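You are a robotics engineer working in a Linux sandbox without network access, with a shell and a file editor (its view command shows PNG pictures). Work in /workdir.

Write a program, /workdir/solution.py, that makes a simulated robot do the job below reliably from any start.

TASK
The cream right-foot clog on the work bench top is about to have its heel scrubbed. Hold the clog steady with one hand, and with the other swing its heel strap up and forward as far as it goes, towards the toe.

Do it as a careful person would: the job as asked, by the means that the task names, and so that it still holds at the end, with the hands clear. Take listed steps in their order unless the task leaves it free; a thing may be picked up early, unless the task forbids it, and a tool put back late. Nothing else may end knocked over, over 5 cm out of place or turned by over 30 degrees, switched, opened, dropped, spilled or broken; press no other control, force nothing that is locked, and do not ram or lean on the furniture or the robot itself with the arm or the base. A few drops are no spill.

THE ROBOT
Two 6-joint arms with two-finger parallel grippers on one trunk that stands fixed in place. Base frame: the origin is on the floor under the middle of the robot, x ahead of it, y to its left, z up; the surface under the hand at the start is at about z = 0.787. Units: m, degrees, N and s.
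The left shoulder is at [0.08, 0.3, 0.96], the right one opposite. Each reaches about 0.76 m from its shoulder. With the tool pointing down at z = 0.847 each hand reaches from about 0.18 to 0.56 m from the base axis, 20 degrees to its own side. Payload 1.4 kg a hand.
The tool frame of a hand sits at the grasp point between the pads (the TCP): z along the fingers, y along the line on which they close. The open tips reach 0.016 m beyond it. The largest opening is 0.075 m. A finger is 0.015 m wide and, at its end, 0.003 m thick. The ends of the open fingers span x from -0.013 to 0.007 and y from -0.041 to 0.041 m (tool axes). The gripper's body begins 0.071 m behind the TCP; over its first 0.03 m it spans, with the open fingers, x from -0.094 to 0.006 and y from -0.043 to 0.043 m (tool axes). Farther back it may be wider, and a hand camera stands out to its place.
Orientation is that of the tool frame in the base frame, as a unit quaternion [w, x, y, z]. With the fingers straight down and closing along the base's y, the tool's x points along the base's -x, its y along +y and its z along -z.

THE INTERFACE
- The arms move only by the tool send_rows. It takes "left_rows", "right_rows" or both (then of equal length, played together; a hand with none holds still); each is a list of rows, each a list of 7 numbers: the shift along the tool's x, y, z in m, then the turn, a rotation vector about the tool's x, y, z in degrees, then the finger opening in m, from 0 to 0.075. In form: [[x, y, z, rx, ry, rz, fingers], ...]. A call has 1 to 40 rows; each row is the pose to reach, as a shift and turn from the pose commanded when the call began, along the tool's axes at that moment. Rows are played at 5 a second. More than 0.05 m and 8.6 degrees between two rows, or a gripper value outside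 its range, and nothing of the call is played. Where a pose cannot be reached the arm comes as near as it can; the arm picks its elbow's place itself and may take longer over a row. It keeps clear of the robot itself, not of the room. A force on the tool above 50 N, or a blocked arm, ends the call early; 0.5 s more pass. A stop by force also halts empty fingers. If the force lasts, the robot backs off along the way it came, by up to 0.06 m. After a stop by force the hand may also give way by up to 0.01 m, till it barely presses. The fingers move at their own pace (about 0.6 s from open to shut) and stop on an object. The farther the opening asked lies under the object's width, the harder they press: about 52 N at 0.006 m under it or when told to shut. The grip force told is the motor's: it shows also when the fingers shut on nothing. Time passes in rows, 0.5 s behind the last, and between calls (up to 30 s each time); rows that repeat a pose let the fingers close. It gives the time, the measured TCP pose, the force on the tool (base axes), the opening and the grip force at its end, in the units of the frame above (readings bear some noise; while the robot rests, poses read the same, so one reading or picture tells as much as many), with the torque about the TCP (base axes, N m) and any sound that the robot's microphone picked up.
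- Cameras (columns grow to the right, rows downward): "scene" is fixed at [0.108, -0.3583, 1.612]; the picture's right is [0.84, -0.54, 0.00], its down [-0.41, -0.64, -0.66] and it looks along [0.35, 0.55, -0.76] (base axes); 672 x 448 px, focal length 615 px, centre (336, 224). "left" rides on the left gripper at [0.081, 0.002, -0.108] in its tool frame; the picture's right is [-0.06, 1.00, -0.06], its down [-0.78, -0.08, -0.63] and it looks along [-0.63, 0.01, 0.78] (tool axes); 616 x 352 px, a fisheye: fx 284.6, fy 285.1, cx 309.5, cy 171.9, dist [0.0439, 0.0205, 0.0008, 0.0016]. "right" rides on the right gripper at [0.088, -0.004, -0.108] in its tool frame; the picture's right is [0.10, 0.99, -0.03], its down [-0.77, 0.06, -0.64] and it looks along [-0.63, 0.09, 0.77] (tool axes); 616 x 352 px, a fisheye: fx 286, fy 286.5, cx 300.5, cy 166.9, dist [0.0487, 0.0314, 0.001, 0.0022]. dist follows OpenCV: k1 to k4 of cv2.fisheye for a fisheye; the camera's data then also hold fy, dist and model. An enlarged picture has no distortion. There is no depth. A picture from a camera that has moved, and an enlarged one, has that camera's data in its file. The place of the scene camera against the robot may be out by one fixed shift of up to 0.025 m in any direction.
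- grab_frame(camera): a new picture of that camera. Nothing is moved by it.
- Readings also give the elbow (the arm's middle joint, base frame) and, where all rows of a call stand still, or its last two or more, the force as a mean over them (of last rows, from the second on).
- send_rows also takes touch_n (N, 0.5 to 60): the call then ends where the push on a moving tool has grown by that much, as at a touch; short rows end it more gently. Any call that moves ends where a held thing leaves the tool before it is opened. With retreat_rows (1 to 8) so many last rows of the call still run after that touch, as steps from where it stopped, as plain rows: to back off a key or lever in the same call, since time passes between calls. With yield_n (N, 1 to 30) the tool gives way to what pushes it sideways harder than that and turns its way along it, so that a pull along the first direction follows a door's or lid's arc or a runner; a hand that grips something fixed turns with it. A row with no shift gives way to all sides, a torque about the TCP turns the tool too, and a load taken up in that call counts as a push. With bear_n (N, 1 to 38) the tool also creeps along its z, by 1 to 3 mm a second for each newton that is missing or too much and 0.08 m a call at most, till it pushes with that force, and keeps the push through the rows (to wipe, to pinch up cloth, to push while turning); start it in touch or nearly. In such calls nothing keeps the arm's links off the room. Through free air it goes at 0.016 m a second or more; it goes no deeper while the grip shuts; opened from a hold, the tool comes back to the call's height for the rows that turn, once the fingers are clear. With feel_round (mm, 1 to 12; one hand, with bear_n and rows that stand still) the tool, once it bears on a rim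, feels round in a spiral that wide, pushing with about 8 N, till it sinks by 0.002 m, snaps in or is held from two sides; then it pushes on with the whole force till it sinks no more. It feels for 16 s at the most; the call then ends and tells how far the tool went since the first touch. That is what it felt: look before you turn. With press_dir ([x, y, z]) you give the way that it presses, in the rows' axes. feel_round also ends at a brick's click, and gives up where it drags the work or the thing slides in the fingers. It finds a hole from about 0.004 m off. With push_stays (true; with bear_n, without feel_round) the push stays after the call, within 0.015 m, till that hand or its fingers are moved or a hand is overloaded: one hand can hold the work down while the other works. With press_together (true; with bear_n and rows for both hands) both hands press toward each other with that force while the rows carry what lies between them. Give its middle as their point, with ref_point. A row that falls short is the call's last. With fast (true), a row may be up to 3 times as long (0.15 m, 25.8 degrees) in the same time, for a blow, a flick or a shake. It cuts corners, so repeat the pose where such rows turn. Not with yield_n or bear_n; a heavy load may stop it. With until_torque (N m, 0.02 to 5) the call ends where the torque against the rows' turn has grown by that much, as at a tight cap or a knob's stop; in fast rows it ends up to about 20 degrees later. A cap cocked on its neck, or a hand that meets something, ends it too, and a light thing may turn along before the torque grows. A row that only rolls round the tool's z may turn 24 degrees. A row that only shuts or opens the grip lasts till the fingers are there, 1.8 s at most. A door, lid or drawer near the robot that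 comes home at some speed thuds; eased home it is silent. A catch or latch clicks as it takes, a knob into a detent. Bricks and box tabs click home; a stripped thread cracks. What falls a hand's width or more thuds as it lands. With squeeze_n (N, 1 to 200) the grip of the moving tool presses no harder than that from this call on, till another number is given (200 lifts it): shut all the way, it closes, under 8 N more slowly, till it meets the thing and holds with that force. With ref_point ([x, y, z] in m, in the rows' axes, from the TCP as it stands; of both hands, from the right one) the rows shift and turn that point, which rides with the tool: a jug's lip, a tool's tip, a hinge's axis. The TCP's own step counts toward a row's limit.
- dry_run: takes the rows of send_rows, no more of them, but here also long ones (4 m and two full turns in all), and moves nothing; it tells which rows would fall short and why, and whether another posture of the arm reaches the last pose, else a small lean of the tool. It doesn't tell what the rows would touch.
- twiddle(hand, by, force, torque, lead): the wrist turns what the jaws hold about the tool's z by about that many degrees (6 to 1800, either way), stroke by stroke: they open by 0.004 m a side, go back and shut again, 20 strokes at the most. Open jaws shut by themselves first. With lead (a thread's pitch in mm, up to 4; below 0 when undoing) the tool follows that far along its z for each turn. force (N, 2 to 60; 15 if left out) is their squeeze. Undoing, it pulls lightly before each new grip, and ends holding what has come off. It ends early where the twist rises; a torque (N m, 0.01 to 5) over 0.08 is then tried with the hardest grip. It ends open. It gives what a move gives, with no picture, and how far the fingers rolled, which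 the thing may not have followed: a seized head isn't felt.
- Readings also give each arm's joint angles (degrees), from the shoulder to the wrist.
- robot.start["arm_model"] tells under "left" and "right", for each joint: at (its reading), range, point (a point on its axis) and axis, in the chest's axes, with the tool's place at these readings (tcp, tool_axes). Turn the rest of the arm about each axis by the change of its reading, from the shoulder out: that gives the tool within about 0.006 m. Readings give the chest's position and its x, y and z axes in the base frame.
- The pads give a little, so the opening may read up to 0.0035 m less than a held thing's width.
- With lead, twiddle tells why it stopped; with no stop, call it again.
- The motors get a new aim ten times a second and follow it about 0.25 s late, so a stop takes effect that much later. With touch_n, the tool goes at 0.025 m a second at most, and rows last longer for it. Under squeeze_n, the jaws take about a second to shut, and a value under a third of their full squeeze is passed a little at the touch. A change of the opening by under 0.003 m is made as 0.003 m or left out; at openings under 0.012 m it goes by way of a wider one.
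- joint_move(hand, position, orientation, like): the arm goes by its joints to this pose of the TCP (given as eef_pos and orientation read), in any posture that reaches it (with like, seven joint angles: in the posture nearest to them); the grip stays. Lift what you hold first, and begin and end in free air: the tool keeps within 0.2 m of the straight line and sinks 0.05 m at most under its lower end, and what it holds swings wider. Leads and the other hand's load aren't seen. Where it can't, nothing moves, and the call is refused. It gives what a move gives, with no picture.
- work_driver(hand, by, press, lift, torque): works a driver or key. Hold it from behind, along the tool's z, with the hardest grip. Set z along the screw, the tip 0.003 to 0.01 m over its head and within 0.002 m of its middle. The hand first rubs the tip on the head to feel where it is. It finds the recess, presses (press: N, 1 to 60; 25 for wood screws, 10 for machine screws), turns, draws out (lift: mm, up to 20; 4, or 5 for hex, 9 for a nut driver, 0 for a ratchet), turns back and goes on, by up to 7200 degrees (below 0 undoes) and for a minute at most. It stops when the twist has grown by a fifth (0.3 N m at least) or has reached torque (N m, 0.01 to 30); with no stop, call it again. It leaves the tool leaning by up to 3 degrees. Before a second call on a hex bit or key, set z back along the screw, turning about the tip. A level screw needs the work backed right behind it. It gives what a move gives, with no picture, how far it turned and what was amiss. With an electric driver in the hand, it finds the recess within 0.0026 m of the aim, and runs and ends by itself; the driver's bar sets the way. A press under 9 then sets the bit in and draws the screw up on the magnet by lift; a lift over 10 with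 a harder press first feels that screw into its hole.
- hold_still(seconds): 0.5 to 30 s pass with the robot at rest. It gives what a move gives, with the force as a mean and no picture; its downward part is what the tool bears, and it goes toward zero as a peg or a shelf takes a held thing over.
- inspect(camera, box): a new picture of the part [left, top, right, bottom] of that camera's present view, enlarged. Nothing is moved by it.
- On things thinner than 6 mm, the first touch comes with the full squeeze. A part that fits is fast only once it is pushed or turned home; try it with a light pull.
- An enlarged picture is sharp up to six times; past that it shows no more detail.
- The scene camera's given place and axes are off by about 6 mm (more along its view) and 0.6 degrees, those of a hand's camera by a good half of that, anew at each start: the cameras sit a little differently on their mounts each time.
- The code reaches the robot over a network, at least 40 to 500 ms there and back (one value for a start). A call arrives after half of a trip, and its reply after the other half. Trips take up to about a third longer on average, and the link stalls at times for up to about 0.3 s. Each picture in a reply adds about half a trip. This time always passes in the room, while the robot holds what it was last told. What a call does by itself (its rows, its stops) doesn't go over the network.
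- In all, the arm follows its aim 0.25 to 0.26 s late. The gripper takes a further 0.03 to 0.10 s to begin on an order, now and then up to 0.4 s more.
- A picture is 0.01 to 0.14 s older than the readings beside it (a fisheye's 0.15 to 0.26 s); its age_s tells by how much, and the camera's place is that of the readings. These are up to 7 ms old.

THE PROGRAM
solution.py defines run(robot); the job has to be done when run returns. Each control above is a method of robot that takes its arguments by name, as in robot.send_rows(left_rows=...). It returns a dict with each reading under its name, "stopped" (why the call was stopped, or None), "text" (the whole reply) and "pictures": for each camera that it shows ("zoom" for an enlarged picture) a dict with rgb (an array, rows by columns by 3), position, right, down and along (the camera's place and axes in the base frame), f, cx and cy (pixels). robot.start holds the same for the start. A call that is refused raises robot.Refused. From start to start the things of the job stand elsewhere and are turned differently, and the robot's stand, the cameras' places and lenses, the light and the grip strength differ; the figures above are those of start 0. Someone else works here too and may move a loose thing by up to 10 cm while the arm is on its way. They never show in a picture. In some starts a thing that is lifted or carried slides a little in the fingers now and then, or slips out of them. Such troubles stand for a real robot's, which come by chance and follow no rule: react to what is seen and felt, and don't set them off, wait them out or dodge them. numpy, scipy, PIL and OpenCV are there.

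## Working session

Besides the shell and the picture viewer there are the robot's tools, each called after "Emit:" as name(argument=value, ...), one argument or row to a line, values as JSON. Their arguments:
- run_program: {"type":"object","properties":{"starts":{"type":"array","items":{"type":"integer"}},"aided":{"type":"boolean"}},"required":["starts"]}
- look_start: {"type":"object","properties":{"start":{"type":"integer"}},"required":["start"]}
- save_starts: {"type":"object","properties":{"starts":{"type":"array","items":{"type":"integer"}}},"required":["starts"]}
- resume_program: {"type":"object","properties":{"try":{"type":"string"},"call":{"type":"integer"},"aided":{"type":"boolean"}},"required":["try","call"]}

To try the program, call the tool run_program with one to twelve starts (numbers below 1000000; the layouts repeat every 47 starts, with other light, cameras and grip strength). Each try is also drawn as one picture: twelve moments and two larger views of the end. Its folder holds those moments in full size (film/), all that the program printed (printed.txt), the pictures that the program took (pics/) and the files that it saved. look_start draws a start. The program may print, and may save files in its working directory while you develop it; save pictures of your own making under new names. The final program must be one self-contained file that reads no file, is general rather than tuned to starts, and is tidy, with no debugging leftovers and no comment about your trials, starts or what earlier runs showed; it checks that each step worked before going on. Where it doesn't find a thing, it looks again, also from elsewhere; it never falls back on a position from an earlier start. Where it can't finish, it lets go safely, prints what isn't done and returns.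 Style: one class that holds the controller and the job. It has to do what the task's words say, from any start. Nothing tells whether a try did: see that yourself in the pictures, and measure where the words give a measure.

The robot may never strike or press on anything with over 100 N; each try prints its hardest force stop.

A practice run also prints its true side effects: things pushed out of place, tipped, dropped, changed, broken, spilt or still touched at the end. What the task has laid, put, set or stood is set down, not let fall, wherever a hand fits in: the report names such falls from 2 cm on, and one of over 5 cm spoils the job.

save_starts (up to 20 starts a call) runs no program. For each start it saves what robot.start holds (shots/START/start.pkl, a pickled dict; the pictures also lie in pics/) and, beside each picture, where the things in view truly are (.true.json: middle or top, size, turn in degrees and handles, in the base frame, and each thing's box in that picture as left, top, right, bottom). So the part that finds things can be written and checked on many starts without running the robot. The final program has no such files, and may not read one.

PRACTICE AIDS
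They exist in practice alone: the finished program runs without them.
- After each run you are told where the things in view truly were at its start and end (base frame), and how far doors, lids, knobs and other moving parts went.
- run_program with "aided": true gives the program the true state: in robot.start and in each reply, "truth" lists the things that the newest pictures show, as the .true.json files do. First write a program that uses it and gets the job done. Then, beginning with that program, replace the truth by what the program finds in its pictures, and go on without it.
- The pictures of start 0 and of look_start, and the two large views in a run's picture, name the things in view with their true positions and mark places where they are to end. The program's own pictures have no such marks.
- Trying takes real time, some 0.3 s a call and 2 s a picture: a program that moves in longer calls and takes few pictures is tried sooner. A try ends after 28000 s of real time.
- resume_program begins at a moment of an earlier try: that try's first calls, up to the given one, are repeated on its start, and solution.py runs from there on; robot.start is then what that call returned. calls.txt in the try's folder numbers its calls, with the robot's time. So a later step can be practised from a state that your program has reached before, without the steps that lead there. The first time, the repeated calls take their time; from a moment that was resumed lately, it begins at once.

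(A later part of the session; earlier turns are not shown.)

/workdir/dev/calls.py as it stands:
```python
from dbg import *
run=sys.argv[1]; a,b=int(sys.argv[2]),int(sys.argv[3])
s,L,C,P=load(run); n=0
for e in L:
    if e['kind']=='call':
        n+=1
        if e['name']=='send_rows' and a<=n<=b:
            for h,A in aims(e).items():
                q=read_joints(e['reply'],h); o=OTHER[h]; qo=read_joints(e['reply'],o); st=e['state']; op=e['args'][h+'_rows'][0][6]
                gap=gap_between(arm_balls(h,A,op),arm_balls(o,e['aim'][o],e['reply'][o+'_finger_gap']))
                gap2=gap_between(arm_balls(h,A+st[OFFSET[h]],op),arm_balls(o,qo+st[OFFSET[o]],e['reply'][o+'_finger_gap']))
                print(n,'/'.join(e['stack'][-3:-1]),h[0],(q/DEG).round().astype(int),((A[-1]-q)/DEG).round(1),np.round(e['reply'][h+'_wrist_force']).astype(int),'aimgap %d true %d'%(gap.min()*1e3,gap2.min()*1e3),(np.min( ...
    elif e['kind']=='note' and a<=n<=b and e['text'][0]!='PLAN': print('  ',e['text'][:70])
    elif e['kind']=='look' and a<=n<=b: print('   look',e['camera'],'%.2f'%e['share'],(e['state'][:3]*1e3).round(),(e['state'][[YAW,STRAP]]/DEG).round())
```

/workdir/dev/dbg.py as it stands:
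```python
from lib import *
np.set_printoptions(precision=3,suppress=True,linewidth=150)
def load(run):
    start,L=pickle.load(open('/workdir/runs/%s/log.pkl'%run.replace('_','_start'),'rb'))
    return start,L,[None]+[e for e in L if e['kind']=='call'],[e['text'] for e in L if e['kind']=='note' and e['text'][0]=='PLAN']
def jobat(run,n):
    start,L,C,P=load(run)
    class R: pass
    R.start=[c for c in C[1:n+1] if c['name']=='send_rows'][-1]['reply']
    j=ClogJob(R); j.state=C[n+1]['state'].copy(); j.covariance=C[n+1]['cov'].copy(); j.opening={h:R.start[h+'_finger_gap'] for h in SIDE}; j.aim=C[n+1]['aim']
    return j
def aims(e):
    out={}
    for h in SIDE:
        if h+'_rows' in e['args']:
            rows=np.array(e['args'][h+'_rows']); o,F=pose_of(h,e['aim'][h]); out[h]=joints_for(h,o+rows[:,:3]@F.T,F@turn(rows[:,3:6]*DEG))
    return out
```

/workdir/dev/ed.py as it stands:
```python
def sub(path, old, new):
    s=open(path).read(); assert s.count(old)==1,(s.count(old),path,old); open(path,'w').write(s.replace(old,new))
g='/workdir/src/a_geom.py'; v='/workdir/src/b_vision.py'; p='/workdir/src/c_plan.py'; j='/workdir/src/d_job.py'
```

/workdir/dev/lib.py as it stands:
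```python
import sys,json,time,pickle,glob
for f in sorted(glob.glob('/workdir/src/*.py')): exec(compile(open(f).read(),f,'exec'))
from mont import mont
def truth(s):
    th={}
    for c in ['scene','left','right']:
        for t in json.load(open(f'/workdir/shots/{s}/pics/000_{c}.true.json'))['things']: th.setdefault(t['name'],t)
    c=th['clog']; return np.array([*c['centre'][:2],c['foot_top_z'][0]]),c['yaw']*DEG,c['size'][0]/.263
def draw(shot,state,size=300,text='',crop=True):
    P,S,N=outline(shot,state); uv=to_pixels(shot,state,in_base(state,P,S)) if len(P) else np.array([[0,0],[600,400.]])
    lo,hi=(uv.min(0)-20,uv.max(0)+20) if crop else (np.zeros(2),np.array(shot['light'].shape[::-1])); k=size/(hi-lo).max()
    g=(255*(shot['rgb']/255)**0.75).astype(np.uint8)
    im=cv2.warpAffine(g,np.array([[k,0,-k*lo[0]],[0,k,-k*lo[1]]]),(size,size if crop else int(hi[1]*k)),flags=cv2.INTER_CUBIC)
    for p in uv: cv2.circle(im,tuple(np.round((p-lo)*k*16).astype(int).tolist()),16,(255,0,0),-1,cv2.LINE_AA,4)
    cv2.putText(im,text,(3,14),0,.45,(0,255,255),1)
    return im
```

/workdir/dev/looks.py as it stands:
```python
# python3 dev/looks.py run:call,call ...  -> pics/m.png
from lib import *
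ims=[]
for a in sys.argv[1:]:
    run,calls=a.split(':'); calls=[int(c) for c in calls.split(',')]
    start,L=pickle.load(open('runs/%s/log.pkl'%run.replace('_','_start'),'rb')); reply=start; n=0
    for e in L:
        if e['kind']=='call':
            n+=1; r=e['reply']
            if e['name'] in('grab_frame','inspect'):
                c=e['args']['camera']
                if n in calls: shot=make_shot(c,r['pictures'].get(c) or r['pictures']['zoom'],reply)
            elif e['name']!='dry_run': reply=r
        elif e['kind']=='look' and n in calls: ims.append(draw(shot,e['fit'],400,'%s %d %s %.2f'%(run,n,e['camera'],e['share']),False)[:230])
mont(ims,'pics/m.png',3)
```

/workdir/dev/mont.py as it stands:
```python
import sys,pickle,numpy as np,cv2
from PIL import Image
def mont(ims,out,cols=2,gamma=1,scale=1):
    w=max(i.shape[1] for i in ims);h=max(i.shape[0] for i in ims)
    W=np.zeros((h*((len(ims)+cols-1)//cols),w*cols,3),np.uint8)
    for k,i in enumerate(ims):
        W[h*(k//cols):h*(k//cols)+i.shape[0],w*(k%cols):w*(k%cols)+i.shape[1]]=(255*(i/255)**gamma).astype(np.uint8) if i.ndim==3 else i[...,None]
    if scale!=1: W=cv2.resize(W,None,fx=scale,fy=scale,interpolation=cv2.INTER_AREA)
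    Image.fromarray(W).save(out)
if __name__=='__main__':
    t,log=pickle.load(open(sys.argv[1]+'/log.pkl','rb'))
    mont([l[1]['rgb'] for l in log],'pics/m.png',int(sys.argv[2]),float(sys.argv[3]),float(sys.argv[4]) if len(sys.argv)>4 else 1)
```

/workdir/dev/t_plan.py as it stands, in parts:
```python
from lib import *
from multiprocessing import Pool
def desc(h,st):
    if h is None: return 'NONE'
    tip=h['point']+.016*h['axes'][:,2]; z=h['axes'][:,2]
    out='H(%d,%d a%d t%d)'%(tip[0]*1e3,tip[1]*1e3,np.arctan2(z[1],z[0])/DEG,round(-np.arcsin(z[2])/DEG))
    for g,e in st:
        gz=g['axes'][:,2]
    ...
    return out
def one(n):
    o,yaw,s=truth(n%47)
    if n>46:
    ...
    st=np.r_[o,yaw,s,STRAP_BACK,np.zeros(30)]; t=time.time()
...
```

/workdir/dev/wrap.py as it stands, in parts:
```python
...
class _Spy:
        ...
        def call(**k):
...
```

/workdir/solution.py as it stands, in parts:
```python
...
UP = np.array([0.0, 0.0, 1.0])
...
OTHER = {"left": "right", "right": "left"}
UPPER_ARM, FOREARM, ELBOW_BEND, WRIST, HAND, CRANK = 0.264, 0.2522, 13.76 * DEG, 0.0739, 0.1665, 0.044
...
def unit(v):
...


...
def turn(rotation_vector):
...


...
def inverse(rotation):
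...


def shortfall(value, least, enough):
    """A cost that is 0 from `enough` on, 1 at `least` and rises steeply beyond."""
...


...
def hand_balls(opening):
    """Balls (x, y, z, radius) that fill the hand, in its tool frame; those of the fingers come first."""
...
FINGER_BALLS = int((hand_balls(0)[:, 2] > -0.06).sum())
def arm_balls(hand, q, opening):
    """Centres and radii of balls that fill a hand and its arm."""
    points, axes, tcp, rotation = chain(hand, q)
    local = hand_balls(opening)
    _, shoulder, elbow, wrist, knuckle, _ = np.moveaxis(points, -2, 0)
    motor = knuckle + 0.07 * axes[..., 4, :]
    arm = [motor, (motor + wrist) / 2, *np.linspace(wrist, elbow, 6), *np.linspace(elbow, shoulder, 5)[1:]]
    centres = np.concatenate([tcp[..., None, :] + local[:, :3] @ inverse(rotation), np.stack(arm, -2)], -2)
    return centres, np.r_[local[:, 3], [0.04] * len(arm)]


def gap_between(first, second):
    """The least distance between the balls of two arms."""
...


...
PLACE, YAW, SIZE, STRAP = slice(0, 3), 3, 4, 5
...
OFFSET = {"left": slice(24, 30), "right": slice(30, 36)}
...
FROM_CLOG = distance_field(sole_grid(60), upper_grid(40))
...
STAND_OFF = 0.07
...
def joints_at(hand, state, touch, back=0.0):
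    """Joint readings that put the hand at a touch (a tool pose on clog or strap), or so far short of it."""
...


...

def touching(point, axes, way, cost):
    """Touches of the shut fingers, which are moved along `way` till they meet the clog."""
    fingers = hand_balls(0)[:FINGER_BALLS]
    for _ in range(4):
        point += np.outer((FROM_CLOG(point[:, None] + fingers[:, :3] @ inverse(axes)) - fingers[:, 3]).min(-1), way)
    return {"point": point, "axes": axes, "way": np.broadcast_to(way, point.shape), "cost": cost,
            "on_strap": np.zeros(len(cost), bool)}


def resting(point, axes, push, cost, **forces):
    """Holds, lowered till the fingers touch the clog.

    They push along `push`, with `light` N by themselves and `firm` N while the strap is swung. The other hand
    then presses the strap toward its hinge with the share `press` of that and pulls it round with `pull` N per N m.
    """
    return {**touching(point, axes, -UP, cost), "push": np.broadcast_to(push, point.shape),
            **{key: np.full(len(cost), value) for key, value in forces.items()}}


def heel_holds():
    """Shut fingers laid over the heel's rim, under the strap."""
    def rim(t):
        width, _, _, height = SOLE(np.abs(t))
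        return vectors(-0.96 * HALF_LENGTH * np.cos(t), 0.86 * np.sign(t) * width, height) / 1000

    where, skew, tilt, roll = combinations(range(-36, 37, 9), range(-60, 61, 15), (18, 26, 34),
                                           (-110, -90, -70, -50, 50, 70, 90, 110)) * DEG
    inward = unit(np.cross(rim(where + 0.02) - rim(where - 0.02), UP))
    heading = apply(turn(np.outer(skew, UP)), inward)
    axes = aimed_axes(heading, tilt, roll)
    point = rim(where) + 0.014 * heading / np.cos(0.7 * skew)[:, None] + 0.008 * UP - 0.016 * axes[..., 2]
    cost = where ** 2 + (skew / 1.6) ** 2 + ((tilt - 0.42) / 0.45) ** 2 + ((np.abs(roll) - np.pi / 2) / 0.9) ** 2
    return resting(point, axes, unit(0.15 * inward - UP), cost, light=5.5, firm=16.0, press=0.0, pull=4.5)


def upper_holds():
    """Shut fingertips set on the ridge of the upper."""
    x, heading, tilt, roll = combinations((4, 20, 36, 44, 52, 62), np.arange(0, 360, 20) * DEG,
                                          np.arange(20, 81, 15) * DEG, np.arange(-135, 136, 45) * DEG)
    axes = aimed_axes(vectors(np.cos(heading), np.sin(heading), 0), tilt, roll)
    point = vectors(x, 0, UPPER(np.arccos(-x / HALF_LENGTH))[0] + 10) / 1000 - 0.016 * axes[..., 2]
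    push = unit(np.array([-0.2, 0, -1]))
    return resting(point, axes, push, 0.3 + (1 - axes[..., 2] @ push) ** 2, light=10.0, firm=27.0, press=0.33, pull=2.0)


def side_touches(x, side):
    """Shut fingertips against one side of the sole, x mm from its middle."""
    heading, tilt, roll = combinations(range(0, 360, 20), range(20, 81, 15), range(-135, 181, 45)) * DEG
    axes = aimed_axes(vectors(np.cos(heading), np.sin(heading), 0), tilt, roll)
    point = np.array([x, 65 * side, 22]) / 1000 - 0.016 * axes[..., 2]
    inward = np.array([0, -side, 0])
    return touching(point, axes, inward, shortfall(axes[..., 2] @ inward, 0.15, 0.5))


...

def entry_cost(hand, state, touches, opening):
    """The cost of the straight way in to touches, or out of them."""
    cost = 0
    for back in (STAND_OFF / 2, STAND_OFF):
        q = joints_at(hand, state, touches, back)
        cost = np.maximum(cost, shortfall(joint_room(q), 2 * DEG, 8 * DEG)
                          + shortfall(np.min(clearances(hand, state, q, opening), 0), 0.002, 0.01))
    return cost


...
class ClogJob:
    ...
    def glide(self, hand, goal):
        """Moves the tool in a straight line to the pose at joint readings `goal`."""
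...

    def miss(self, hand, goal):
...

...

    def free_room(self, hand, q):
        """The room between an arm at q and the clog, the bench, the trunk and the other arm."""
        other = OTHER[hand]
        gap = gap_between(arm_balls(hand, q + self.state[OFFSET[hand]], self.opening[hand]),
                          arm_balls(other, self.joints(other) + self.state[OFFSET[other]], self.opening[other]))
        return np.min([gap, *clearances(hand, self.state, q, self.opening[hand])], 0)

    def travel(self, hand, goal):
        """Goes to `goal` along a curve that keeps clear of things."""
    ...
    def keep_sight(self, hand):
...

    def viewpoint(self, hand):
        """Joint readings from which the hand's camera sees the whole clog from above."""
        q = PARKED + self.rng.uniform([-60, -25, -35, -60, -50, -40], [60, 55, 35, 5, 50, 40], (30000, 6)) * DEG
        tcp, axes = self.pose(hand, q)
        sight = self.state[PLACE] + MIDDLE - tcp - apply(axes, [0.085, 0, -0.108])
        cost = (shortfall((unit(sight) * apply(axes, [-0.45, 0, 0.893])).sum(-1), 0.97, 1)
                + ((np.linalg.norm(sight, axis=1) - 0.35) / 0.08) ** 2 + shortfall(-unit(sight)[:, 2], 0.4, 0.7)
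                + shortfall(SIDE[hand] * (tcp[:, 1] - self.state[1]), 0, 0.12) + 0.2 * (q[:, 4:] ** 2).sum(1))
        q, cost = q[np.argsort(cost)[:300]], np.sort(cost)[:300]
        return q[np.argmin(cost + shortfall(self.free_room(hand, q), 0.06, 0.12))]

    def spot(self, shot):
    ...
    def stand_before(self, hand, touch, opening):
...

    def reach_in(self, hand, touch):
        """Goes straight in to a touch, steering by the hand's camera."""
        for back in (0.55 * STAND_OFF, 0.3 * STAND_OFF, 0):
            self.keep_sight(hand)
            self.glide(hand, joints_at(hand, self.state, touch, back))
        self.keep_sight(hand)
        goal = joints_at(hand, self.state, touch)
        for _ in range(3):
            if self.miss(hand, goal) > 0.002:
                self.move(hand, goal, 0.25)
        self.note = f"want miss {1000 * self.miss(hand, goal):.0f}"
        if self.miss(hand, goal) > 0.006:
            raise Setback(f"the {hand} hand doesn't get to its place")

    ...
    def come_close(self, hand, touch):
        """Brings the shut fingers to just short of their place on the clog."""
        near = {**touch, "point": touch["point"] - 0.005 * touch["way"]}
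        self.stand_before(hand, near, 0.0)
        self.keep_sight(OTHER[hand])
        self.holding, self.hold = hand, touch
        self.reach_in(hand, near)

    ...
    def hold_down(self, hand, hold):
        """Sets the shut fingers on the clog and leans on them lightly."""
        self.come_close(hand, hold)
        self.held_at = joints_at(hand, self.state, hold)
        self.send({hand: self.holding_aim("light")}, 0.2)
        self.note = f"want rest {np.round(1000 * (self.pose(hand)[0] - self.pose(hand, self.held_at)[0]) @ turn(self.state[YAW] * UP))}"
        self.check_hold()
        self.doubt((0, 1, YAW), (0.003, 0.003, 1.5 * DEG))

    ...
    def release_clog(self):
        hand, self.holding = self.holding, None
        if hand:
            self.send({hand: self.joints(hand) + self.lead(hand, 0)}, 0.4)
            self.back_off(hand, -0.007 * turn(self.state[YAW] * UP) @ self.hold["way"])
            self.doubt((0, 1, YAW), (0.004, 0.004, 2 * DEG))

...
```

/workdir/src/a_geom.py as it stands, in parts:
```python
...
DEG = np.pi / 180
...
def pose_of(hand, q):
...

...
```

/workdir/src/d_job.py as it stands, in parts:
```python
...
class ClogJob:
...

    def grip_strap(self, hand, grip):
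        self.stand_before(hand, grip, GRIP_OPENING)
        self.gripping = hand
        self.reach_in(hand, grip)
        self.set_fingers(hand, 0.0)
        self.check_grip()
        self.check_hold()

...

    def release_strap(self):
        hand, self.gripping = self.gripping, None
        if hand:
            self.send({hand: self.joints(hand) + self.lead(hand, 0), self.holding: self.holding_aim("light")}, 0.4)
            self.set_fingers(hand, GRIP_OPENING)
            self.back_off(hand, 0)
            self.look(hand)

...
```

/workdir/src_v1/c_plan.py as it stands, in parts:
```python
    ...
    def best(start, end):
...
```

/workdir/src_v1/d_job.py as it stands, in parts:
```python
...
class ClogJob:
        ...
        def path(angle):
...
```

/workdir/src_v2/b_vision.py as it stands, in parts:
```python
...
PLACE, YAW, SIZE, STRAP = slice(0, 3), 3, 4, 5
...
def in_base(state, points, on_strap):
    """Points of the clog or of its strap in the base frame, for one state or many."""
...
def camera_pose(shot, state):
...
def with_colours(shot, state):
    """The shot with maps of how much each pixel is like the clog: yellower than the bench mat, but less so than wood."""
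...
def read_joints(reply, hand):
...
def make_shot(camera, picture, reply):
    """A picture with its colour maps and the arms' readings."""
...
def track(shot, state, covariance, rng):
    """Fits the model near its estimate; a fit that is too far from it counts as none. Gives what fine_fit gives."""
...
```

```bash
cd /workdir/dev && python3 - <<'E'
from ed import *
sub(g,'''    arm = [motor, (motor + wrist) / 2, *np.linspace(wrist, elbow, 6), *np.linspace(elbow, shoulder, 5)[1:]]
''','''    crook = elbow + np.sin(ELBOW_BEND) * np.cross(axes[..., 2, :], elbow - wrist)
    arm = [motor, (motor + wrist) / 2, *np.linspace(wrist, crook, 6)[2:5], *np.linspace(wrist, elbow, 6),
           *np.linspace(elbow, shoulder, 5)[1:]]
''')
sub(p,'''def touching(point, axes, way, cost):
    """Touches of the shut fingers, which are moved along `way` till they meet the clog."""
    fingers = hand_balls(0)[:FINGER_BALLS]
    for _ in range(4):
        point += np.outer((FROM_CLOG(point[:, None] + fingers[:, :3] @ inverse(axes)) - fingers[:, 3]).min(-1), way)
    return {"point": point, "axes": axes, "way": np.broadcast_to(way, point.shape), "cost": cost,
''','''def touching(point, axes, last_step, cost):
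    """Touches of the shut fingers, which are moved along their last step till they meet the clog."""
    fingers = hand_balls(0)[:FINGER_BALLS]
    for _ in range(4):
        gap = (FROM_CLOG(point[:, None] + fingers[:, :3] @ inverse(axes)) - fingers[:, 3]).min(-1)
        point += np.outer(gap, unit(last_step))
    return {"point": point, "axes": axes, "last_step": np.broadcast_to(last_step, point.shape), "cost": cost,
''')
sub(p,'''def resting(point, axes, push, cost, **forces):
    """Holds, lowered till the fingers touch the clog.
''','''def resting(point, axes, drop, push, cost, **forces):
    """Holds, where the fingers come straight down on the clog from the height `drop`.
''')
sub(p,'touching(point, axes, -UP, cost)','touching(point, axes, -drop * UP, cost)')
sub(p,'resting(point, axes, unit(0.15','resting(point, axes, 0.005, unit(0.15')
sub(p,'''    return resting(point, axes, push, 0.3 + (1 - axes[..., 2] @ push) ** 2, light''','''    cost = 0.3 + (1 - axes[..., 2] @ push) ** 2
    return resting(point, axes, 0.015, push, cost, light''')
sub(p,'touching(point, axes, inward,','touching(point, axes, 0.008 * inward,')
sub(p,'''def entry_cost(hand, state, touches, opening):
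    """The cost of the straight way in to touches, or out of them."""
    cost = 0
    for back in (STAND_OFF / 2, STAND_OFF):
        q = joints_at(hand, state, touches, back)
''','''def before_last_step(touch, share=1.0):
    return {**touch, "point": touch["point"] - share * touch.get("last_step", 0)}


def entry_cost(hand, state, touches, opening):
    """The cost of the straight way in to touches, or out of them."""
    cost = 0
    for back in (STAND_OFF / 2, STAND_OFF):
        q = joints_at(hand, state, before_last_step(touches), back)
''')
sub(j,'''        for _ in range(3):
            if self.miss(hand, goal) > 0.002:
''','''        for tolerance in (0.002, 0.003, 0.004, 0.005):
            if self.miss(hand, goal) > tolerance:
''')
sub(j,'self.miss(hand, goal) > 0.006','self.miss(hand, goal) > 0.007')
sub(j,'''        near = {**touch, "point": touch["point"] - 0.005 * touch["way"]}
        self.stand_before(hand, near, 0.0)
        self.keep_sight(OTHER[hand])
''','''        near, other = before_last_step(touch), OTHER[hand]
        way_in = np.array([joints_at(hand, self.state, near, back) for back in (STAND_OFF, 0)])
        if self.gap(other, self.joints(other), way_in).min() < 0.05:
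            self.travel(other, self.viewpoint(other, way_in))
        self.stand_before(hand, near, 0.0)
        self.keep_sight(other)
''')
sub(j,'''        self.come_close(hand, hold)
''','''        self.come_close(hand, hold)
        self.glide(hand, joints_at(hand, self.state, before_last_step(hold, 0.15)))
''')
sub(j,'''-0.007 * turn(self.state[YAW] * UP) @ self.hold["way"])''','''-1.2 * turn(self.state[YAW] * UP) @ self.hold["last_step"])''')
sub(j,'''    def free_room(self, hand, q):
        """The room between an arm at q and the clog, the bench, the trunk and the other arm."""
        other = OTHER[hand]
        gap = gap_between(arm_balls(hand, q + self.state[OFFSET[hand]], self.opening[hand]),
                          arm_balls(other, self.joints(other) + self.state[OFFSET[other]], self.opening[other]))
''','''    def gap(self, hand, q, other_q):
        return gap_between(*(arm_balls(h, joints + self.state[OFFSET[h]], self.opening[h])
                             for h, joints in ((hand, q), (OTHER[hand], other_q))))

    def free_room(self, hand, q):
        """The room between an arm at q and the clog, the bench, the trunk and the other arm."""
        gap = self.gap(hand, q, self.joints(OTHER[hand]))
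''')
sub(j,'''    def viewpoint(self, hand):
        """Joint readings from which the hand's camera sees the whole clog from above."""
''','''    def viewpoint(self, hand, others_way=()):
        """Joint readings from which the hand's camera sees the whole clog from above, out of the other arm's way."""
''')
sub(j,'''        return q[np.argmin(cost + shortfall(self.free_room(hand, q), 0.06, 0.12))]
''','''        room = np.min([self.free_room(hand, q), *(self.gap(hand, q, other_q) for other_q in others_way)], 0)
        return q[np.argmin(cost + shortfall(room, 0.06, 0.12))]
''')
E
cd .. && cat src/*.py dev/wrap.py > solution.py && python3 -c "import solution"
```

```text
(no output)
```

Emit:
run_program(
  starts=[26,27,28,29,30,31,32,33,34,35,36,37],
  aided=true,
)

```text
start 26: the program ran to its end; ended at 204 s after 107 calls; force stops 0; side effects: none; picture: runs/028_start26/film.png
truly, at the start (base frame, m): clog middle [0.49, -0.225, 0.762], turned 9.0 degrees; right heel strap middle [0.408, -0.239, 0.79], turned to 22.0 degrees (shut 8.0, open 135.0)
truly, at the end (base frame, m): clog middle [0.437, -0.304, 0.762], turned -3.0 degrees; right heel strap middle [0.456, -0.307, 0.811], turned to 135.0 degrees (shut 8.0, open 135.0)
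truly, parts that move: right heel strap turns from 8 (shut) to 135 (open) degrees: 22 at the start, 21.9 to 135 on the way, 135 at the end; polish drawer slides from 0 (shut) to 356 (open) mm: 0 at the start, 0 to 0 on the way, 0 at the end
Setback: the clog isn't seen where it was
The heel strap is right forward.

start 27: the program ran to its end; ended at 205 s after 114 calls; force stops 0; side effects: none; picture: runs/028_start27/film.png
truly, at the start (base frame, m): clog middle [0.653, -0.061, 0.84], turned -61.0 degrees; right heel strap middle [0.612, 0.009, 0.868], turned to 22.0 degrees (shut 8.0, open 135.0); polish drawer middle [0.765, -0.299, 0.67], slid to 0.0 (shut 0.0, open 0.35); brush drawer middle [0.778, 0.27, 0.67], slid to 0.0 (shut 0.0, open 0.35)
truly, at the end (base frame, m): clog middle [0.713, -0.04, 0.84], turned -57.0 degrees; right heel strap middle [0.721, -0.057, 0.888], turned to 135.0 degrees (shut 8.0, open 135.0)
truly, parts that move: right heel strap turns from 8 (shut) to 135 (open) degrees: 22 at the start, 22 to 135 on the way, 135 at the end; polish drawer slides from 0 (shut) to 350 (open) mm: 0 at the start, 0 to 0 on the way, 0 at the end; brush drawer slides from 0 (shut) to 350 (open) mm: 0 at the start, 0 to 0 on the way, 0 at the end
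Setback: the right hand doesn't get to its place
Setback: the clog isn't seen where it was
The heel strap is right forward.

start 28: the program ran to its end; ended at 90 s after 57 calls; force stops 0; side effects: none; picture: runs/028_start28/film.png
truly, at the start (base frame, m): clog middle [0.576, -0.155, 0.843], turned 34.0 degrees; right heel strap middle [0.509, -0.203, 0.871], turned to 22.0 degrees (shut 8.0, open 135.0)
truly, at the end (base frame, m): clog middle [0.575, -0.154, 0.843], turned 35.0 degrees; right heel strap middle [0.592, -0.145, 0.892], turned to 135.0 degrees (shut 8.0, open 135.0)
truly, parts that move: right heel strap turns from 8 (shut) to 135 (open) degrees: 22 at the start, 21.9 to 135 on the way, 135 at the end
The heel strap is right forward.

start 29: the program ran to its end; ended at 193 s after 102 calls; force stops 0; side effects: none; picture: runs/028_start29/film.png
truly, at the start (base frame, m): clog middle [0.564, 0.022, 0.69], turned 90.0 degrees; right heel strap middle [0.566, -0.054, 0.716], turned to 22.0 degrees (shut 8.0, open 135.0)
truly, at the end (base frame, m): clog middle [0.537, -0.043, 0.69], turned 98.0 degrees; right heel strap middle [0.536, -0.026, 0.735], turned to 135.0 degrees (shut 8.0, open 135.0)
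truly, parts that move: right heel strap turns from 8 (shut) to 135 (open) degrees: 22 at the start, 22 to 135 on the way, 135 at the end; brush drawer slides from 0 (shut) to 326 (open) mm: 0 at the start, 0 to 0 on the way, 0 at the end; polish drawer slides from 0 (shut) to 326 (open) mm: 0 at the start, 0 to 0 on the way, 0 at the end
Setback: the clog isn't seen where it was
The heel strap is right forward.

start 30: the program ran to its end; ended at 188 s after 110 calls; force stops 0; side effects: none; picture: runs/028_start30/film.png
truly, at the start (base frame, m): clog middle [0.574, 0.123, 0.852], turned -171.0 degrees; right heel strap middle [0.655, 0.138, 0.88], turned to 22.0 degrees (shut 8.0, open 135.0); brush drawer middle [0.567, 0.318, 0.681], slid to 0.0273 (shut 0.0, open 0.354)
truly, at the end (base frame, m): clog middle [0.576, 0.125, 0.852], turned -170.0 degrees; right heel strap middle [0.557, 0.124, 0.901], turned to 135.0 degrees (shut 8.0, open 135.0)
truly, parts that move: right heel strap turns from 8 (shut) to 135 (open) degrees: 22 at the start, 21.9 to 135 on the way, 135 at the end; brush drawer slides from 0 (shut) to 354 (open) mm: 27.3 at the start, 27.3 to 27.3 on the way, 27.3 at the end
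The heel strap is right forward.

start 31: the program ran to its end; ended at 150 s after 90 calls; force stops 0; side effects: none; picture: runs/028_start31/film.png
truly, at the start (base frame, m): clog middle [0.493, 0.037, 0.765], turned 60.0 degrees; right heel strap middle [0.454, -0.036, 0.793], turned to 22.0 degrees (shut 8.0, open 135.0); polish drawer middle [0.478, -0.248, 0.605], slid to 0.0 (shut 0.0, open 0.358)
truly, at the end (base frame, m): clog middle [0.495, 0.033, 0.765], turned 57.0 degrees; right heel strap middle [0.507, 0.048, 0.814], turned to 135.0 degrees (shut 8.0, open 135.0)
truly, parts that move: right heel strap turns from 8 (shut) to 135 (open) degrees: 22 at the start, 22 to 135 on the way, 135 at the end; polish drawer slides from 0 (shut) to 358 (open) mm: 0 at the start, 0 to 0 on the way, 0 at the end; brush drawer slides from 0 (shut) to 358 (open) mm: 0 at the start, 0 to 0 on the way, 0 at the end
The heel strap is right forward.

start 32: the program ran to its end; ended at 390 s after 224 calls; force stops 0; side effects: the hand isn't clear of clog; picture: runs/028_start32/film.png
truly, at the start (base frame, m): clog middle [0.514, -0.333, 0.801], turned 24.0 degrees; right heel strap middle [0.444, -0.365, 0.828], turned to 22.0 degrees (shut 8.0, open 135.0); brush drawer middle [0.499, 0.326, 0.641], slid to 0.0 (shut 0.0, open 0.33)
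truly, at the end (base frame, m): clog middle [0.524, -0.342, 0.801], turned 21.0 degrees; right heel strap middle [0.536, -0.339, 0.851], turned to 128.1 degrees (shut 8.0, open 135.0); shoe brush middle [0.855, -0.351, 0.767], turned 34.0 degrees; cleaning cloth middle [0.95, -0.23, 0.762], its own corners [[0.842, -0.124, 0.76], [0.947, -0.367, 0.765], [0.946, -0.361, 0.778], [0.851, -0.125, 0.766]], 49% lying open
truly, parts that move: right heel strap turns from 8 (shut) to 135 (open) degrees: 22 at the start, 22 to 128.1 on the way, 128.1 at the end; brush drawer slides from 0 (shut) to 330 (open) mm: 0 at the start, 0 to 0 on the way, 0 at the end; polish drawer slides from 0 (shut) to 330 (open) mm: 0 at the start, 0 to 0 on the way, 0 at the end
Setback: the clog isn't seen where it was
Setback: the clog isn't seen where it was
Setback: the clog isn't seen where it was
Setback: the clog isn't seen where it was
Setback: the strap isn't between the fingers
Setback: stopped in row 24 (right hand): the arm was blocked (upper arm on the other arm); the commanded pose is now the measured one
Setback: out of reach, approached as far as the arm can: row 1 (row 1: the arm would meet the other arm; short by 0.013 m and 2.0 degrees)
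Setback: out of reach, approached as far as the arm can: row 1 (row 1: the arm would meet the other arm; short by 0.034 m and 3.0 degrees)
Setback: out of reach, approached as far as the arm can: row 1 (row 1: the arm would meet the other arm; short by 0.036 m and 6.0 degrees)
Setback: no clear way for the left arm
Setback: no clear way for the left arm
Setback: no clear way for the left arm
Setback: no clear way for the left arm
Not done: the heel strap isn't seen to be right forward.

start 33: the program ran to its end; ended at 126 s after 70 calls; force stops 0; side effects: none; picture: runs/028_start33/film.png
truly, at the start (base frame, m): clog middle [0.509, -0.135, 0.746], turned 0.0 degrees; right heel strap middle [0.426, -0.137, 0.775], turned to 22.0 degrees (shut 8.0, open 135.0); polish drawer middle [0.518, -0.24, 0.589], slid to 0.0 (shut 0.0, open 0.358)
truly, at the end (base frame, m): clog middle [0.517, -0.133, 0.746], turned -1.0 degrees; right heel strap middle [0.536, -0.135, 0.796], turned to 135.0 degrees (shut 8.0, open 135.0)
truly, parts that move: right heel strap turns from 8 (shut) to 135 (open) degrees: 22 at the start, 20.9 to 135 on the way, 135 at the end; polish drawer slides from 0 (shut) to 358 (open) mm: 0 at the start, 0 to 0 on the way, 0 at the end
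The heel strap is right forward.

start 34: the program ran to its end; ended at 142 s after 88 calls; force stops 0; side effects: none; picture: runs/028_start34/film.png
truly, at the start (base frame, m): clog middle [0.409, -0.228, 0.788], turned 110.0 degrees; right heel strap middle [0.439, -0.305, 0.817], turned to 22.0 degrees (shut 8.0, open 135.0)
truly, at the end (base frame, m): clog middle [0.409, -0.229, 0.788], turned 110.0 degrees; right heel strap middle [0.405, -0.211, 0.838], turned to 135.0 degrees (shut 8.0, open 135.0)
truly, parts that move: right heel strap turns from 8 (shut) to 135 (open) degrees: 22 at the start, 19.2 to 135 on the way, 135 at the end; polish drawer slides from 0 (shut) to 358 (open) mm: 0 at the start, 0 to 0 on the way, 0 at the end
The heel strap is right forward.

start 35: the program ran to its end; ended at 96 s after 57 calls; force stops 0; side effects: none; picture: runs/028_start35/film.png
truly, at the start (base frame, m): clog middle [0.608, -0.032, 0.77], turned -68.0 degrees; right heel strap middle [0.575, 0.043, 0.798], turned to 22.0 degrees (shut 8.0, open 135.0)
truly, at the end (base frame, m): clog middle [0.608, -0.033, 0.77], turned -68.0 degrees; right heel strap middle [0.613, -0.051, 0.819], turned to 135.0 degrees (shut 8.0, open 135.0)
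truly, parts that move: right heel strap turns from 8 (shut) to 135 (open) degrees: 22 at the start, 22 to 135 on the way, 135 at the end
The heel strap is right forward.

start 36: the program ran to its end; ended at 165 s after 101 calls; force stops 0; side effects: none; picture: runs/028_start36/film.png
truly, at the start (base frame, m): clog middle [0.603, 0.154, 0.757], turned 42.0 degrees; right heel strap middle [0.548, 0.102, 0.783], turned to 22.0 degrees (shut 8.0, open 135.0); brush drawer middle [0.536, 0.305, 0.603], slid to 0.0 (shut 0.0, open 0.324)
truly, at the end (base frame, m): clog middle [0.55, 0.147, 0.757], turned 52.0 degrees; right heel strap middle [0.563, 0.159, 0.802], turned to 135.0 degrees (shut 8.0, open 135.0)
truly, parts that move: right heel strap turns from 8 (shut) to 135 (open) degrees: 22 at the start, 22 to 135 on the way, 135 at the end; brush drawer slides from 0 (shut) to 324 (open) mm: 0 at the start, 0 to 0 on the way, 0 at the end; polish drawer slides from 0 (shut) to 324 (open) mm: 0 at the start, 0 to 0 on the way, 0 at the end
Setback: the clog isn't seen where it was
The heel strap is right forward.

start 37: the program ran to its end; ended at 189 s after 92 calls; force stops 0; side effects: none; picture: runs/028_start37/film.png
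truly, at the start (base frame, m): clog middle [0.479, -0.18, 0.682], turned -81.0 degrees; right heel strap middle [0.466, -0.108, 0.707], turned to 22.0 degrees (shut 8.0, open 135.0)
truly, at the end (base frame, m): clog middle [0.479, -0.179, 0.682], turned -81.0 degrees; right heel strap middle [0.48, -0.196, 0.725], turned to 135.0 degrees (shut 8.0, open 135.0)
truly, parts that move: right heel strap turns from 8 (shut) to 135 (open) degrees: 22 at the start, 22 to 135 on the way, 135 at the end; polish drawer slides from 0 (shut) to 314 (open) mm: 0 at the start, 0 to 0 on the way, 0 at the end; brush drawer slides from 0 (shut) to 314 (open) mm: 0 at the start, 0 to 0 on the way, 0 at the end
The heel strap is right forward.
```

```bash
cd /workdir && python3 dev/sum.py $(ls -dv runs/028_*)
```

```text
26: r 2.1 H(4,0 a59 t80) 80:(y38 p-67 w0) (14 glide MOVED 94 -10) (15 BADLOOK right 0.04) <15 clog isn't seen where it was> r 3.0 H(4,0 a-59 t80) 80:(y38 p-77 w0) [s80 tilt0 mv1 yw0 tq0.8 F12 g21-21] r 1.8 H(-108,-9 a72 t26) 135:(y27 p-91 w20) [s135 tilt3 mv6 yw3 tq1.3 F12 g21-21] | fit0.43 T0.6 est134 true135 n107 203s
27: r 2.6 H(4,0 a119 t35) 80:(y-42 p52 w10) <19 right hand doesn't get to its place> r 3.3 H(4,0 a119 t20) 80:(y-42 p52 w10) [s82 tilt0 mv0 yw0 tq0.5 F12 g21-21] l 1.2 H(-112,3 a14 t26) 135:(y-29 p64 w10) (66 travel MOVED 67 7) (67 BADLOOK right 0.05) <67 clog isn't seen where it was> l 1.1 H(-113,0 a35 t18) 135:(y-35 p89 w0) [s135 tilt0 mv2 yw1 tq0.8 F12 g22-22] | fit0.51 T0.9 est135 true135 n114 205s
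28: r 3.5 H(-111,-4 a20 t18) 135:(y28 p-69 w10) [s135 tilt0 mv1 yw1 tq0.9 F15 g21-22] | fit0.53 T0.5 est134 true135 n57 89s
29: l 2.7 H(4,0 a-160 t50) 80:(y37 p-34 w0) (10 glide MOVED 55 4) (11 shoot MOVED 15 1) (11 BADLOOK left 0.05) <11 clog isn't seen where it was> l 3.3 H(4,0 a180 t35) 80:(y37 p-24 w10) [s85 tilt3 mv4 yw4 tq1.6 F13 g20-20] r 1.2 H(-109,7 a-40 t26) 135:(y27 p-79 w10) [s135 tilt0 mv1 yw1 tq1.6 F11 g20-21] | fit0.68 T1.9 est137 true135 n102 192s
30: r 4.9 H(4,0 a-160 t50) 80:(y-40 p94 w20) [s75 tilt0 mv1 yw0 tq0.7 F10 g19-19] r 3.0 H(35,0 a180 t20) 105:(y-41 p73 w10) 135:(y-34 p69 w0) [s104 tilt0 mv0 yw0 tq0.5 F9 g20-20] [s135 tilt0 mv1 yw2 tq0.5 F17 g22-22] | fit0.69 T0.3 est133 true135 n110 187s
31: l 2.6 H(4,0 a-100 t80) 80:(y-34 p18 w20) [s84 tilt0 mv1 yw1 tq0.9 F13 g22-22] r 1.0 H(-110,7 a-5 t26) 135:(y29 p-59 w10) [s135 tilt1 mv4 yw2 tq1.0 F8 g22-22] | fit0.55 T1.3 est136 true135 n90 149s
32: r 6.2 H(4,0 a-40 t80) 80:(y38 p-77 w0) [s85 tilt0 mv1 yw1 tq1.8 F13 g20-20] r 2.4 H(-112,0 a0 t18) 135:(y27 p-91 w20) (62 BADLOOK left 0.35) <62 clog isn't seen where it was> r 2.9 H(-113,0 a35 t26) 135:(y27 p-91 w20) (90 BADLOOK left 0.36) <90 clog isn't seen where it was> r 2.7 H(-112,0 a0 t26) 135:(y27 p-91 w20) (116 BADLOOK left 0.35) <116 clog isn't seen where it was> r 3.5 H(-111,-4 a20 t26) 135:(y27 p-91 w20) (141 BADLOOK left 0.39) <141 clog isn't seen where it was> (145 BADLOOK left 0.38) r 3.7 H(-112, | fit0.40 T2.4 est108 true128 n224 389s
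33: l 3.1 H(-117,-6 a-65 t18) 93:(y-39 p63 w0) 135:(y-36 p81 w20) [s99 tilt1 mv1 yw0 tq0.6 F7 g21-21] [s135 tilt0 mv8 yw1 tq0.6 F19 g21-22] | fit0.49 T0.9 est135 true135 n70 125s
34: l 2.9 H(4,0 a-160 t50) 80:(y39 p-57 w0) [s78 tilt0 mv0 yw0 tq0.3 F9 g21-21] l 2.5 H(35,0 a180 t20) 135:(y29 p-49 w20) [s135 tilt0 mv0 yw0 tq0.3 F22 g22-22] | fit0.61 T0.4 est135 true135 n88 142s
35: l 3.3 H(-112,-3 a-15 t18) 135:(y-36 p79 w0) [s135 tilt2 mv2 yw1 tq0.6 F6 g22-22] | fit0.48 T0.3 est136 true135 n57 95s
36: l 3.5 H(4,0 a-59 t65) 55:(y-38 p39 w10) (11 glide MOVED 51 8) (12 BADLOOK left 0.03) <12 clog isn't seen where it was> l 3.8 H(4,0 a-59 t80) 55:(y-39 p29 w10) [s62 tilt0 mv1 yw1 tq0.4 F9 g20-20] r 1.9 H(-112,0 a0 t26) 135:(y22 p-34 w10) [s135 tilt0 mv2 yw3 tq0.9 F11 g20-20] | fit0.73 T1.0 est133 true135 n101 165s
37: r 3.6 H(4,0 a180 t50) 80:(y-42 p42 w10) [s82 tilt1 mv1 yw0 tq1.1 F16 g19-19] l 1.4 H(-111,-4 a20 t26) 135:(y-30 p54 w20) [s135 tilt0 mv1 yw0 tq1.4 F11 g19-20] | fit0.69 T1.2 est135 true135 n92 189s
```

```bash
cd /workdir; sed -i 's/^LIM=520/LIM=int(__import__("os").environ.get("LIM",460))/' dev/sum.py; LIM=2000 python3 dev/sum.py runs/028_start32 | cut -c480-; python3 dev/looks.py 028_32:58,60,62,141,145,147; cd dev; python3 calls.py 028_27 13 19
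```

```text
as> (145 BADLOOK left 0.38) r 3.7 H(-112,0 a0 t26) 135:(y27 p-91 w20) (174 glide MOVED 16 -8) (178 set_fingers MOVED 4 -3) [s86 tilt6 mv0 yw0 tq0.0 F8 g10-10] <178 strap isn't between fingers> (180 set_fingers MOVED 5 1) l 6.7 H(-115,7 a-102 t18) 111:(y-24 p-4 w30) 135:(y29 p-60 w30) (209 set_fingers MOVED 8 7) [s128 tilt2 mv1 yw0 tq1.4 F11 g16-17] (219 back_off MOVED 8 0) <221 stopped in row 24 (right hand): arm was blocked (upper arm o> <222 out of reach, approached as far as arm can: row 1 (row 1: ar> <223 out of reach, approached as far as arm can: row 1 (row 1: ar> <224 out of reach, approached as far as arm can: row 1 (row 1: ar> <224 no clear way for left arm> <224 no clear way for left arm> <224 no clear way for left arm> <224 no clear way for left arm> | fit0.40 T2.4 est108 true128 n224 389s
   look right 0.95 [660. -61. 787.] [298.  23.]
14 reach_in/glide r [11 70 26 41 38 14] [ 0.2  1.4 -1.7  0.9  0.1  0.2] [-12  -3   0] aimgap 70 true 78 [44  6 61]
   look right 0.97 [658. -61. 788.] [298.  23.]
16 come_close/reach_in r [11 69 29 39 38 14] [-0.1 -1.   0.7 -0.6  0.5  0.1] [ 3  0 -1] aimgap 70 true 77 [44  9 63]
17 come_close/reach_in r [11 69 29 41 38 14] [ 0.  -1.   0.5 -0.5  0.3 -0.2] [-1 -1 -1] aimgap 67 true 74 [43 15 64]
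18 come_close/reach_in r [11 68 26 40 38 14] [-0.1 -0.4  1.3 -0.7 -0.1  0. ] [8 1 1] aimgap 66 true 73 [41 21 66]
19 come_close/reach_in r [11 69 30 38 38 14] [ 0.1  0.8 -0.6  0.9 -0.2  0.1] [0 0 2] aimgap 67 true 74 [42 -1 53]
   want miss 10
   SETBACK the right hand doesn't get to its place
```

View /workdir/pics/m.png

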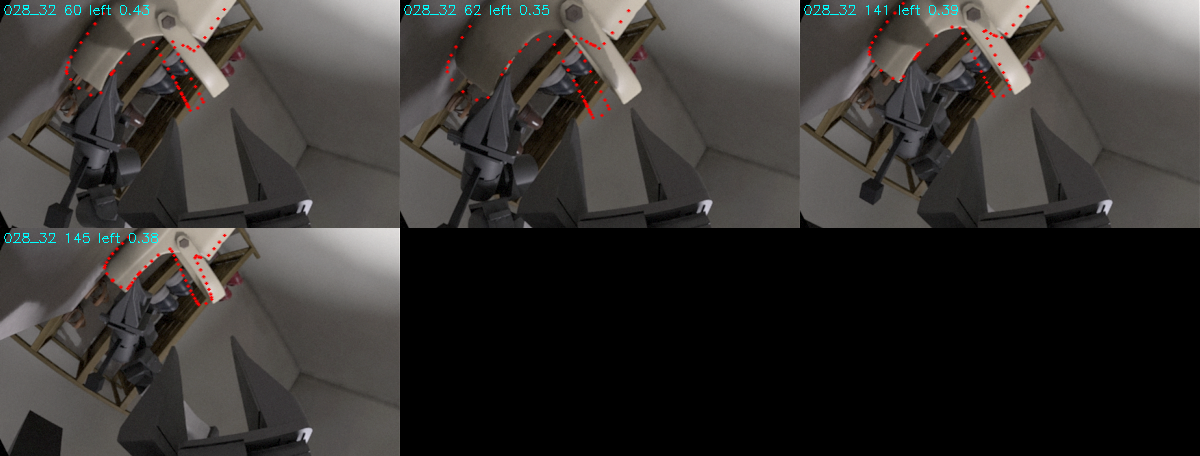

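```bash
cd /workdir/dev && cat t_track.py; cat > /tmp/q.py <<'E'
import sys; sys.path.insert(0,'/workdir/dev')
from dbg import *
ims=[]
for run,n in (('028_32',60),('028_26',88)):
    s,L,C,P=load(run)
    if n==88:
        k=0; best=(1,0)
        for e in L:
            if e['kind']=='call': k+=1
            elif e['kind']=='look' and e['ok']: best=min(best,(e['share'],k))
        n=best[1]
    c=C[n]['args']['camera']; shot=with_colours(make_shot(c,C[n]['reply']['pictures'][c],C[n-1]['reply']),C[n]['state'])
    log=np.log(cv2.GaussianBlur(np.float32(shot['rgb']),(0,0),.7)+6)
    col=lambda a,lo,hi: cv2.applyColorMap(np.uint8(np.clip((a-lo)/(hi-lo),0,1)*255),cv2.COLORMAP_TURBO)[...,::-1]
    ims+=[cv2.resize(i,(400,229)) for i in (col(shot['yellow'],-.1,.7),col(log[...,0]-log[...,1],-.2,.3),col(shot['light'],2.5,5.5))]
mont(ims,'../pics/m.png',3)
E
python3 /tmp/q.py
```

```text
# replay looks of logged runs with the present vision code
from lib import *
from multiprocessing import Pool
def one(run):
    start,L=pickle.load(open(run+'/log.pkl','rb')); reply=start; n=0; out=[]; T=Tok=None
    for e in L:
        if e['kind']=='call':
            n+=1; r=e['reply']; T={x['name']:x for x in r.get('truth',[])}.get('clog',T)
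            if e['name']=='grab_frame': call=e; rr=reply
            elif e['name']!='dry_run': reply=r
        elif e['kind']=='look':
            if not e['camera'].startswith('search'):
                c=e['camera']; shot=make_shot(c,call['reply']['pictures'][c],rr); cov=call['cov'].copy()
                i=np.r_[0,1,YAW]; cov[i,i]+=np.square([.0015,.0015,.7*DEG])
                if c in SIDE: i=np.r_[OFFSET[c]]; cov[i,i]+=(.3*DEG)**2
                share=track(shot,call['state'],cov,np.random.default_rng(0))[0]
                d=np.linalg.norm(np.subtract(T['centre'],Tok['centre']))
                out.append((run[5:].replace('start',''),n,'tilt' if T['tilt']>2 else 'moved' if d>.03 else 'ok',e['share'],share))
            if e['ok'] and (e['camera'].startswith('search') or np.linalg.norm(np.subtract(T['centre'],Tok['centre']))<.03): Tok=T
    return out
if __name__=='__main__':
    R=sum(Pool(2).map(one,sys.argv[1:]),[])
    ok=[r for r in R if r[2]=='ok']; print(len(ok),'old',np.percentile([r[3] for r in ok],[0,2,10,50]).round(2),'new',np.percentile([r[4] for r in ok],[0,2,10,50]).round(2))
    print([(r[0],r[1],round(float(r[4]),2)) for r in sorted(ok,key=lambda r:r[4])[:9]])
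    print('moved',[(r[0],r[1],round(float(r[4]),2)) for r in R if r[2]=='moved'])
```

View /workdir/pics/m.png

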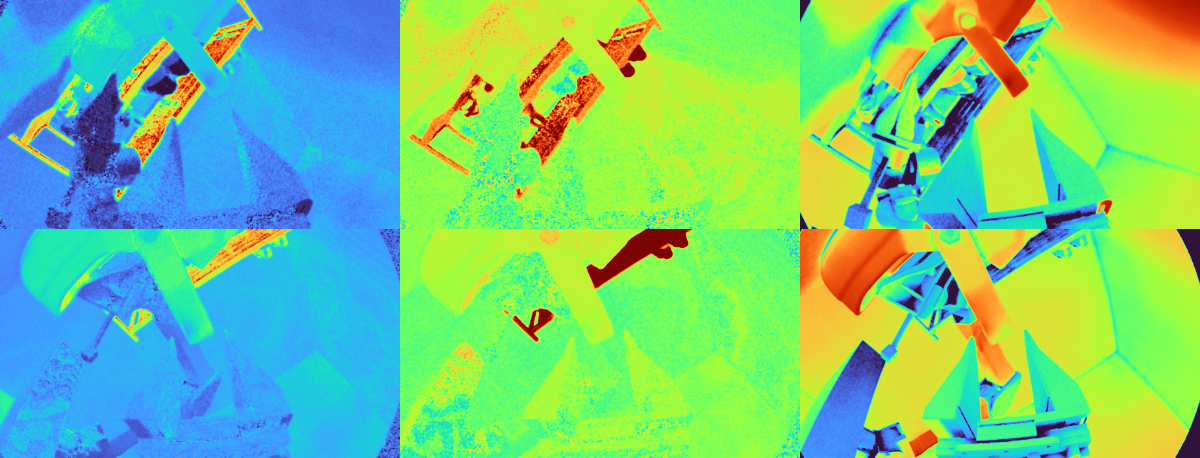

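```bash
cd /workdir/dev && cat > mkbench.py <<'E'
# collect hand-camera looks of logged runs -> bench.pkl
from lib import *
B=[]; inn=[]
for run in sys.argv[1:]:
    start,L=pickle.load(open(run+'/log.pkl','rb')); reply=start; n=0; T={}; Tok=None; last=[]
    for e in L:
        if e['kind']=='call':
            n+=1; r=e['reply']; T={**T,**{x['name']:x for x in r.get('truth',[])}}
            if e['name']=='grab_frame': call=e; rr=reply
            else: reply=r; last=e['stack']
        elif e['kind']=='look' and n:
            C=T['clog']; d=0 if Tok is None else np.linalg.norm(np.subtract(C['centre'],Tok['centre']))
            if not e['camera'].startswith('search'):
                c=e['camera']; kind='moved' if d>.018 else 'tilt' if C['tilt']>1 else 'first' if 'stand_before' in last and 'reach_in' in call['stack'] else 'close' if 'reach_in' in call['stack'] else 'after' if 'release_strap' in call['stack'] else 'survey'
                B.append(dict(run=run.split('/')[-1].replace('start',''),n=n,kind=kind,camera=c,picture=call['reply']['pictures'][c],reply={k:v for k,v in rr.items() if 'joint' in k or 'gap' in k},prior=call['state'],cov=call['cov'],post=e['state'],share=e['share'],strap=T['right heel strap']['now']*DEG,grip='grip_strap' in call['stack']))
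                if kind=='first' and e['ok']:
                    f=lambda s:(pose_of(c,read_joints(rr,c)+s[OFFSET[c]])[0]-s[PLACE])@turn(s[YAW]*UP)
                    inn.append([np.linalg.norm(f(e['state'])-f(call['state']))*1e3,*((e['state']-call['state'])[OFFSET[c]]/DEG)])
            if e['ok']: Tok=C
pickle.dump(B,open('bench.pkl','wb'))
import collections; print(collections.Counter(b['kind'] for b in B))
inn=np.array(inn); print(np.percentile(inn[:,0],[50,90,99,100]).round(1),inn[:,1:].std(0).round(2),np.abs(inn[:,1:]).max(0).round(1))
E
python3 mkbench.py ../runs/020_* ../runs/027_* ../runs/028_*
cat > bench.py <<'E'
from lib import *
from multiprocessing import Pool
for f in sys.argv[1:]: exec(open(f).read())
B=pickle.load(open('bench.pkl','rb'))
g=np.random.default_rng(1)
hard=[i for i,b in enumerate(B) if b['kind']=='moved' or b['kind']!='tilt' and g.uniform()<(.8 if b['share']<.6 else .25 if b['share']<.75 else .07)]
def one(i):
    b=B[i]; c=b['camera']; shot=make_shot(c,b['picture'],b['reply']); g=np.random.default_rng(i); R=[]
    cov=b['cov'].copy(); k=np.r_[0,1,YAW,STRAP,OFFSET[c]]; sd=np.r_[.002,.002,1*DEG,4*DEG,[.8*DEG]*6]; cov[k,k]+=sd**2
    for t in range(2):
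        s=b['prior'].copy(); s[STRAP]=b['strap']; s[k]+=.8*sd*g.normal(size=len(k))
        share,s,_=track(shot,s,cov,g)
        p,A=camera_pose(shot,s); pt=in_base(s,np.array([[-.09,0,0],[-.05,0,.05]]),[True,False])
        R.append((share,((pt-p)@A)[0 if b['grip'] else 1]/s[SIZE],(s[STRAP]-b['strap'])/DEG,s))
    return i,min(R[0][0],R[1][0]),max(R[0][0],R[1][0]),np.linalg.norm(R[0][1]-R[1][1])*1e3,max(abs(R[0][2]),abs(R[1][2])),R[0][3],R[1][3]
t0=time.time(); R=Pool(2).map(one,hard); pickle.dump(R,open('bench_out.pkl','wb'))
ok=[r for r in R if B[r[0]]['kind']!='moved']; a=np.array([r[1:5] for r in ok]); gr=np.array([B[r[0]]['grip'] or B[r[0]]['kind']=='after' for r in ok])
print(len(ok),'share',np.percentile(a[:,0],[0,2,10,50]).round(2),'rep mm',np.percentile(a[:,2],[50,90,98]).round(1),'>5:',(a[:,2]>5).sum(),'strap',np.percentile(a[gr,3],[50,90,98]).round(1),'>4:',(a[gr,3]>4).sum(),'moved',np.sort([r[2] for r in R if B[r[0]]['kind']=='moved'])[-4:].round(2),'%.0fs'%(time.time()-t0))
print(' '.join('%s:%d(%.2f,%.0f)'%(B[r[0]]['run'],B[r[0]]['n'],r[1],r[3]) for r in sorted(ok,key=lambda r:-r[3])[:8]))
E
export OMP_NUM_THREADS=1 OPENBLAS_NUM_THREADS=1; python3 bench.py
```

```text
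Counter({'close': 472, 'survey': 320, 'first': 164, 'after': 79, 'moved': 12, 'tilt': 11})
[ 5.5 11.7 21.2 27.6] [0.45 0.37 0.41 0.57 0.34 0.55] [2.4 1.4 1.7 1.6 1.2 2. ]
146 share [0.27 0.38 0.48 0.72] rep mm [ 2.5 14.4 38.1] >5: 40 strap [1.9 6.9 9.9] >4: 17 moved [0.58 0.75 0.84 0.96] 43s
028_32:169(0.38,60) 028_32:19(0.39,50) 028_32:145(0.42,43) 028_32:220(0.50,38) 028_32:60(0.27,31) 028_32:21(0.43,31) 020_3:5(0.37,29) 028_32:23(0.37,28)
```

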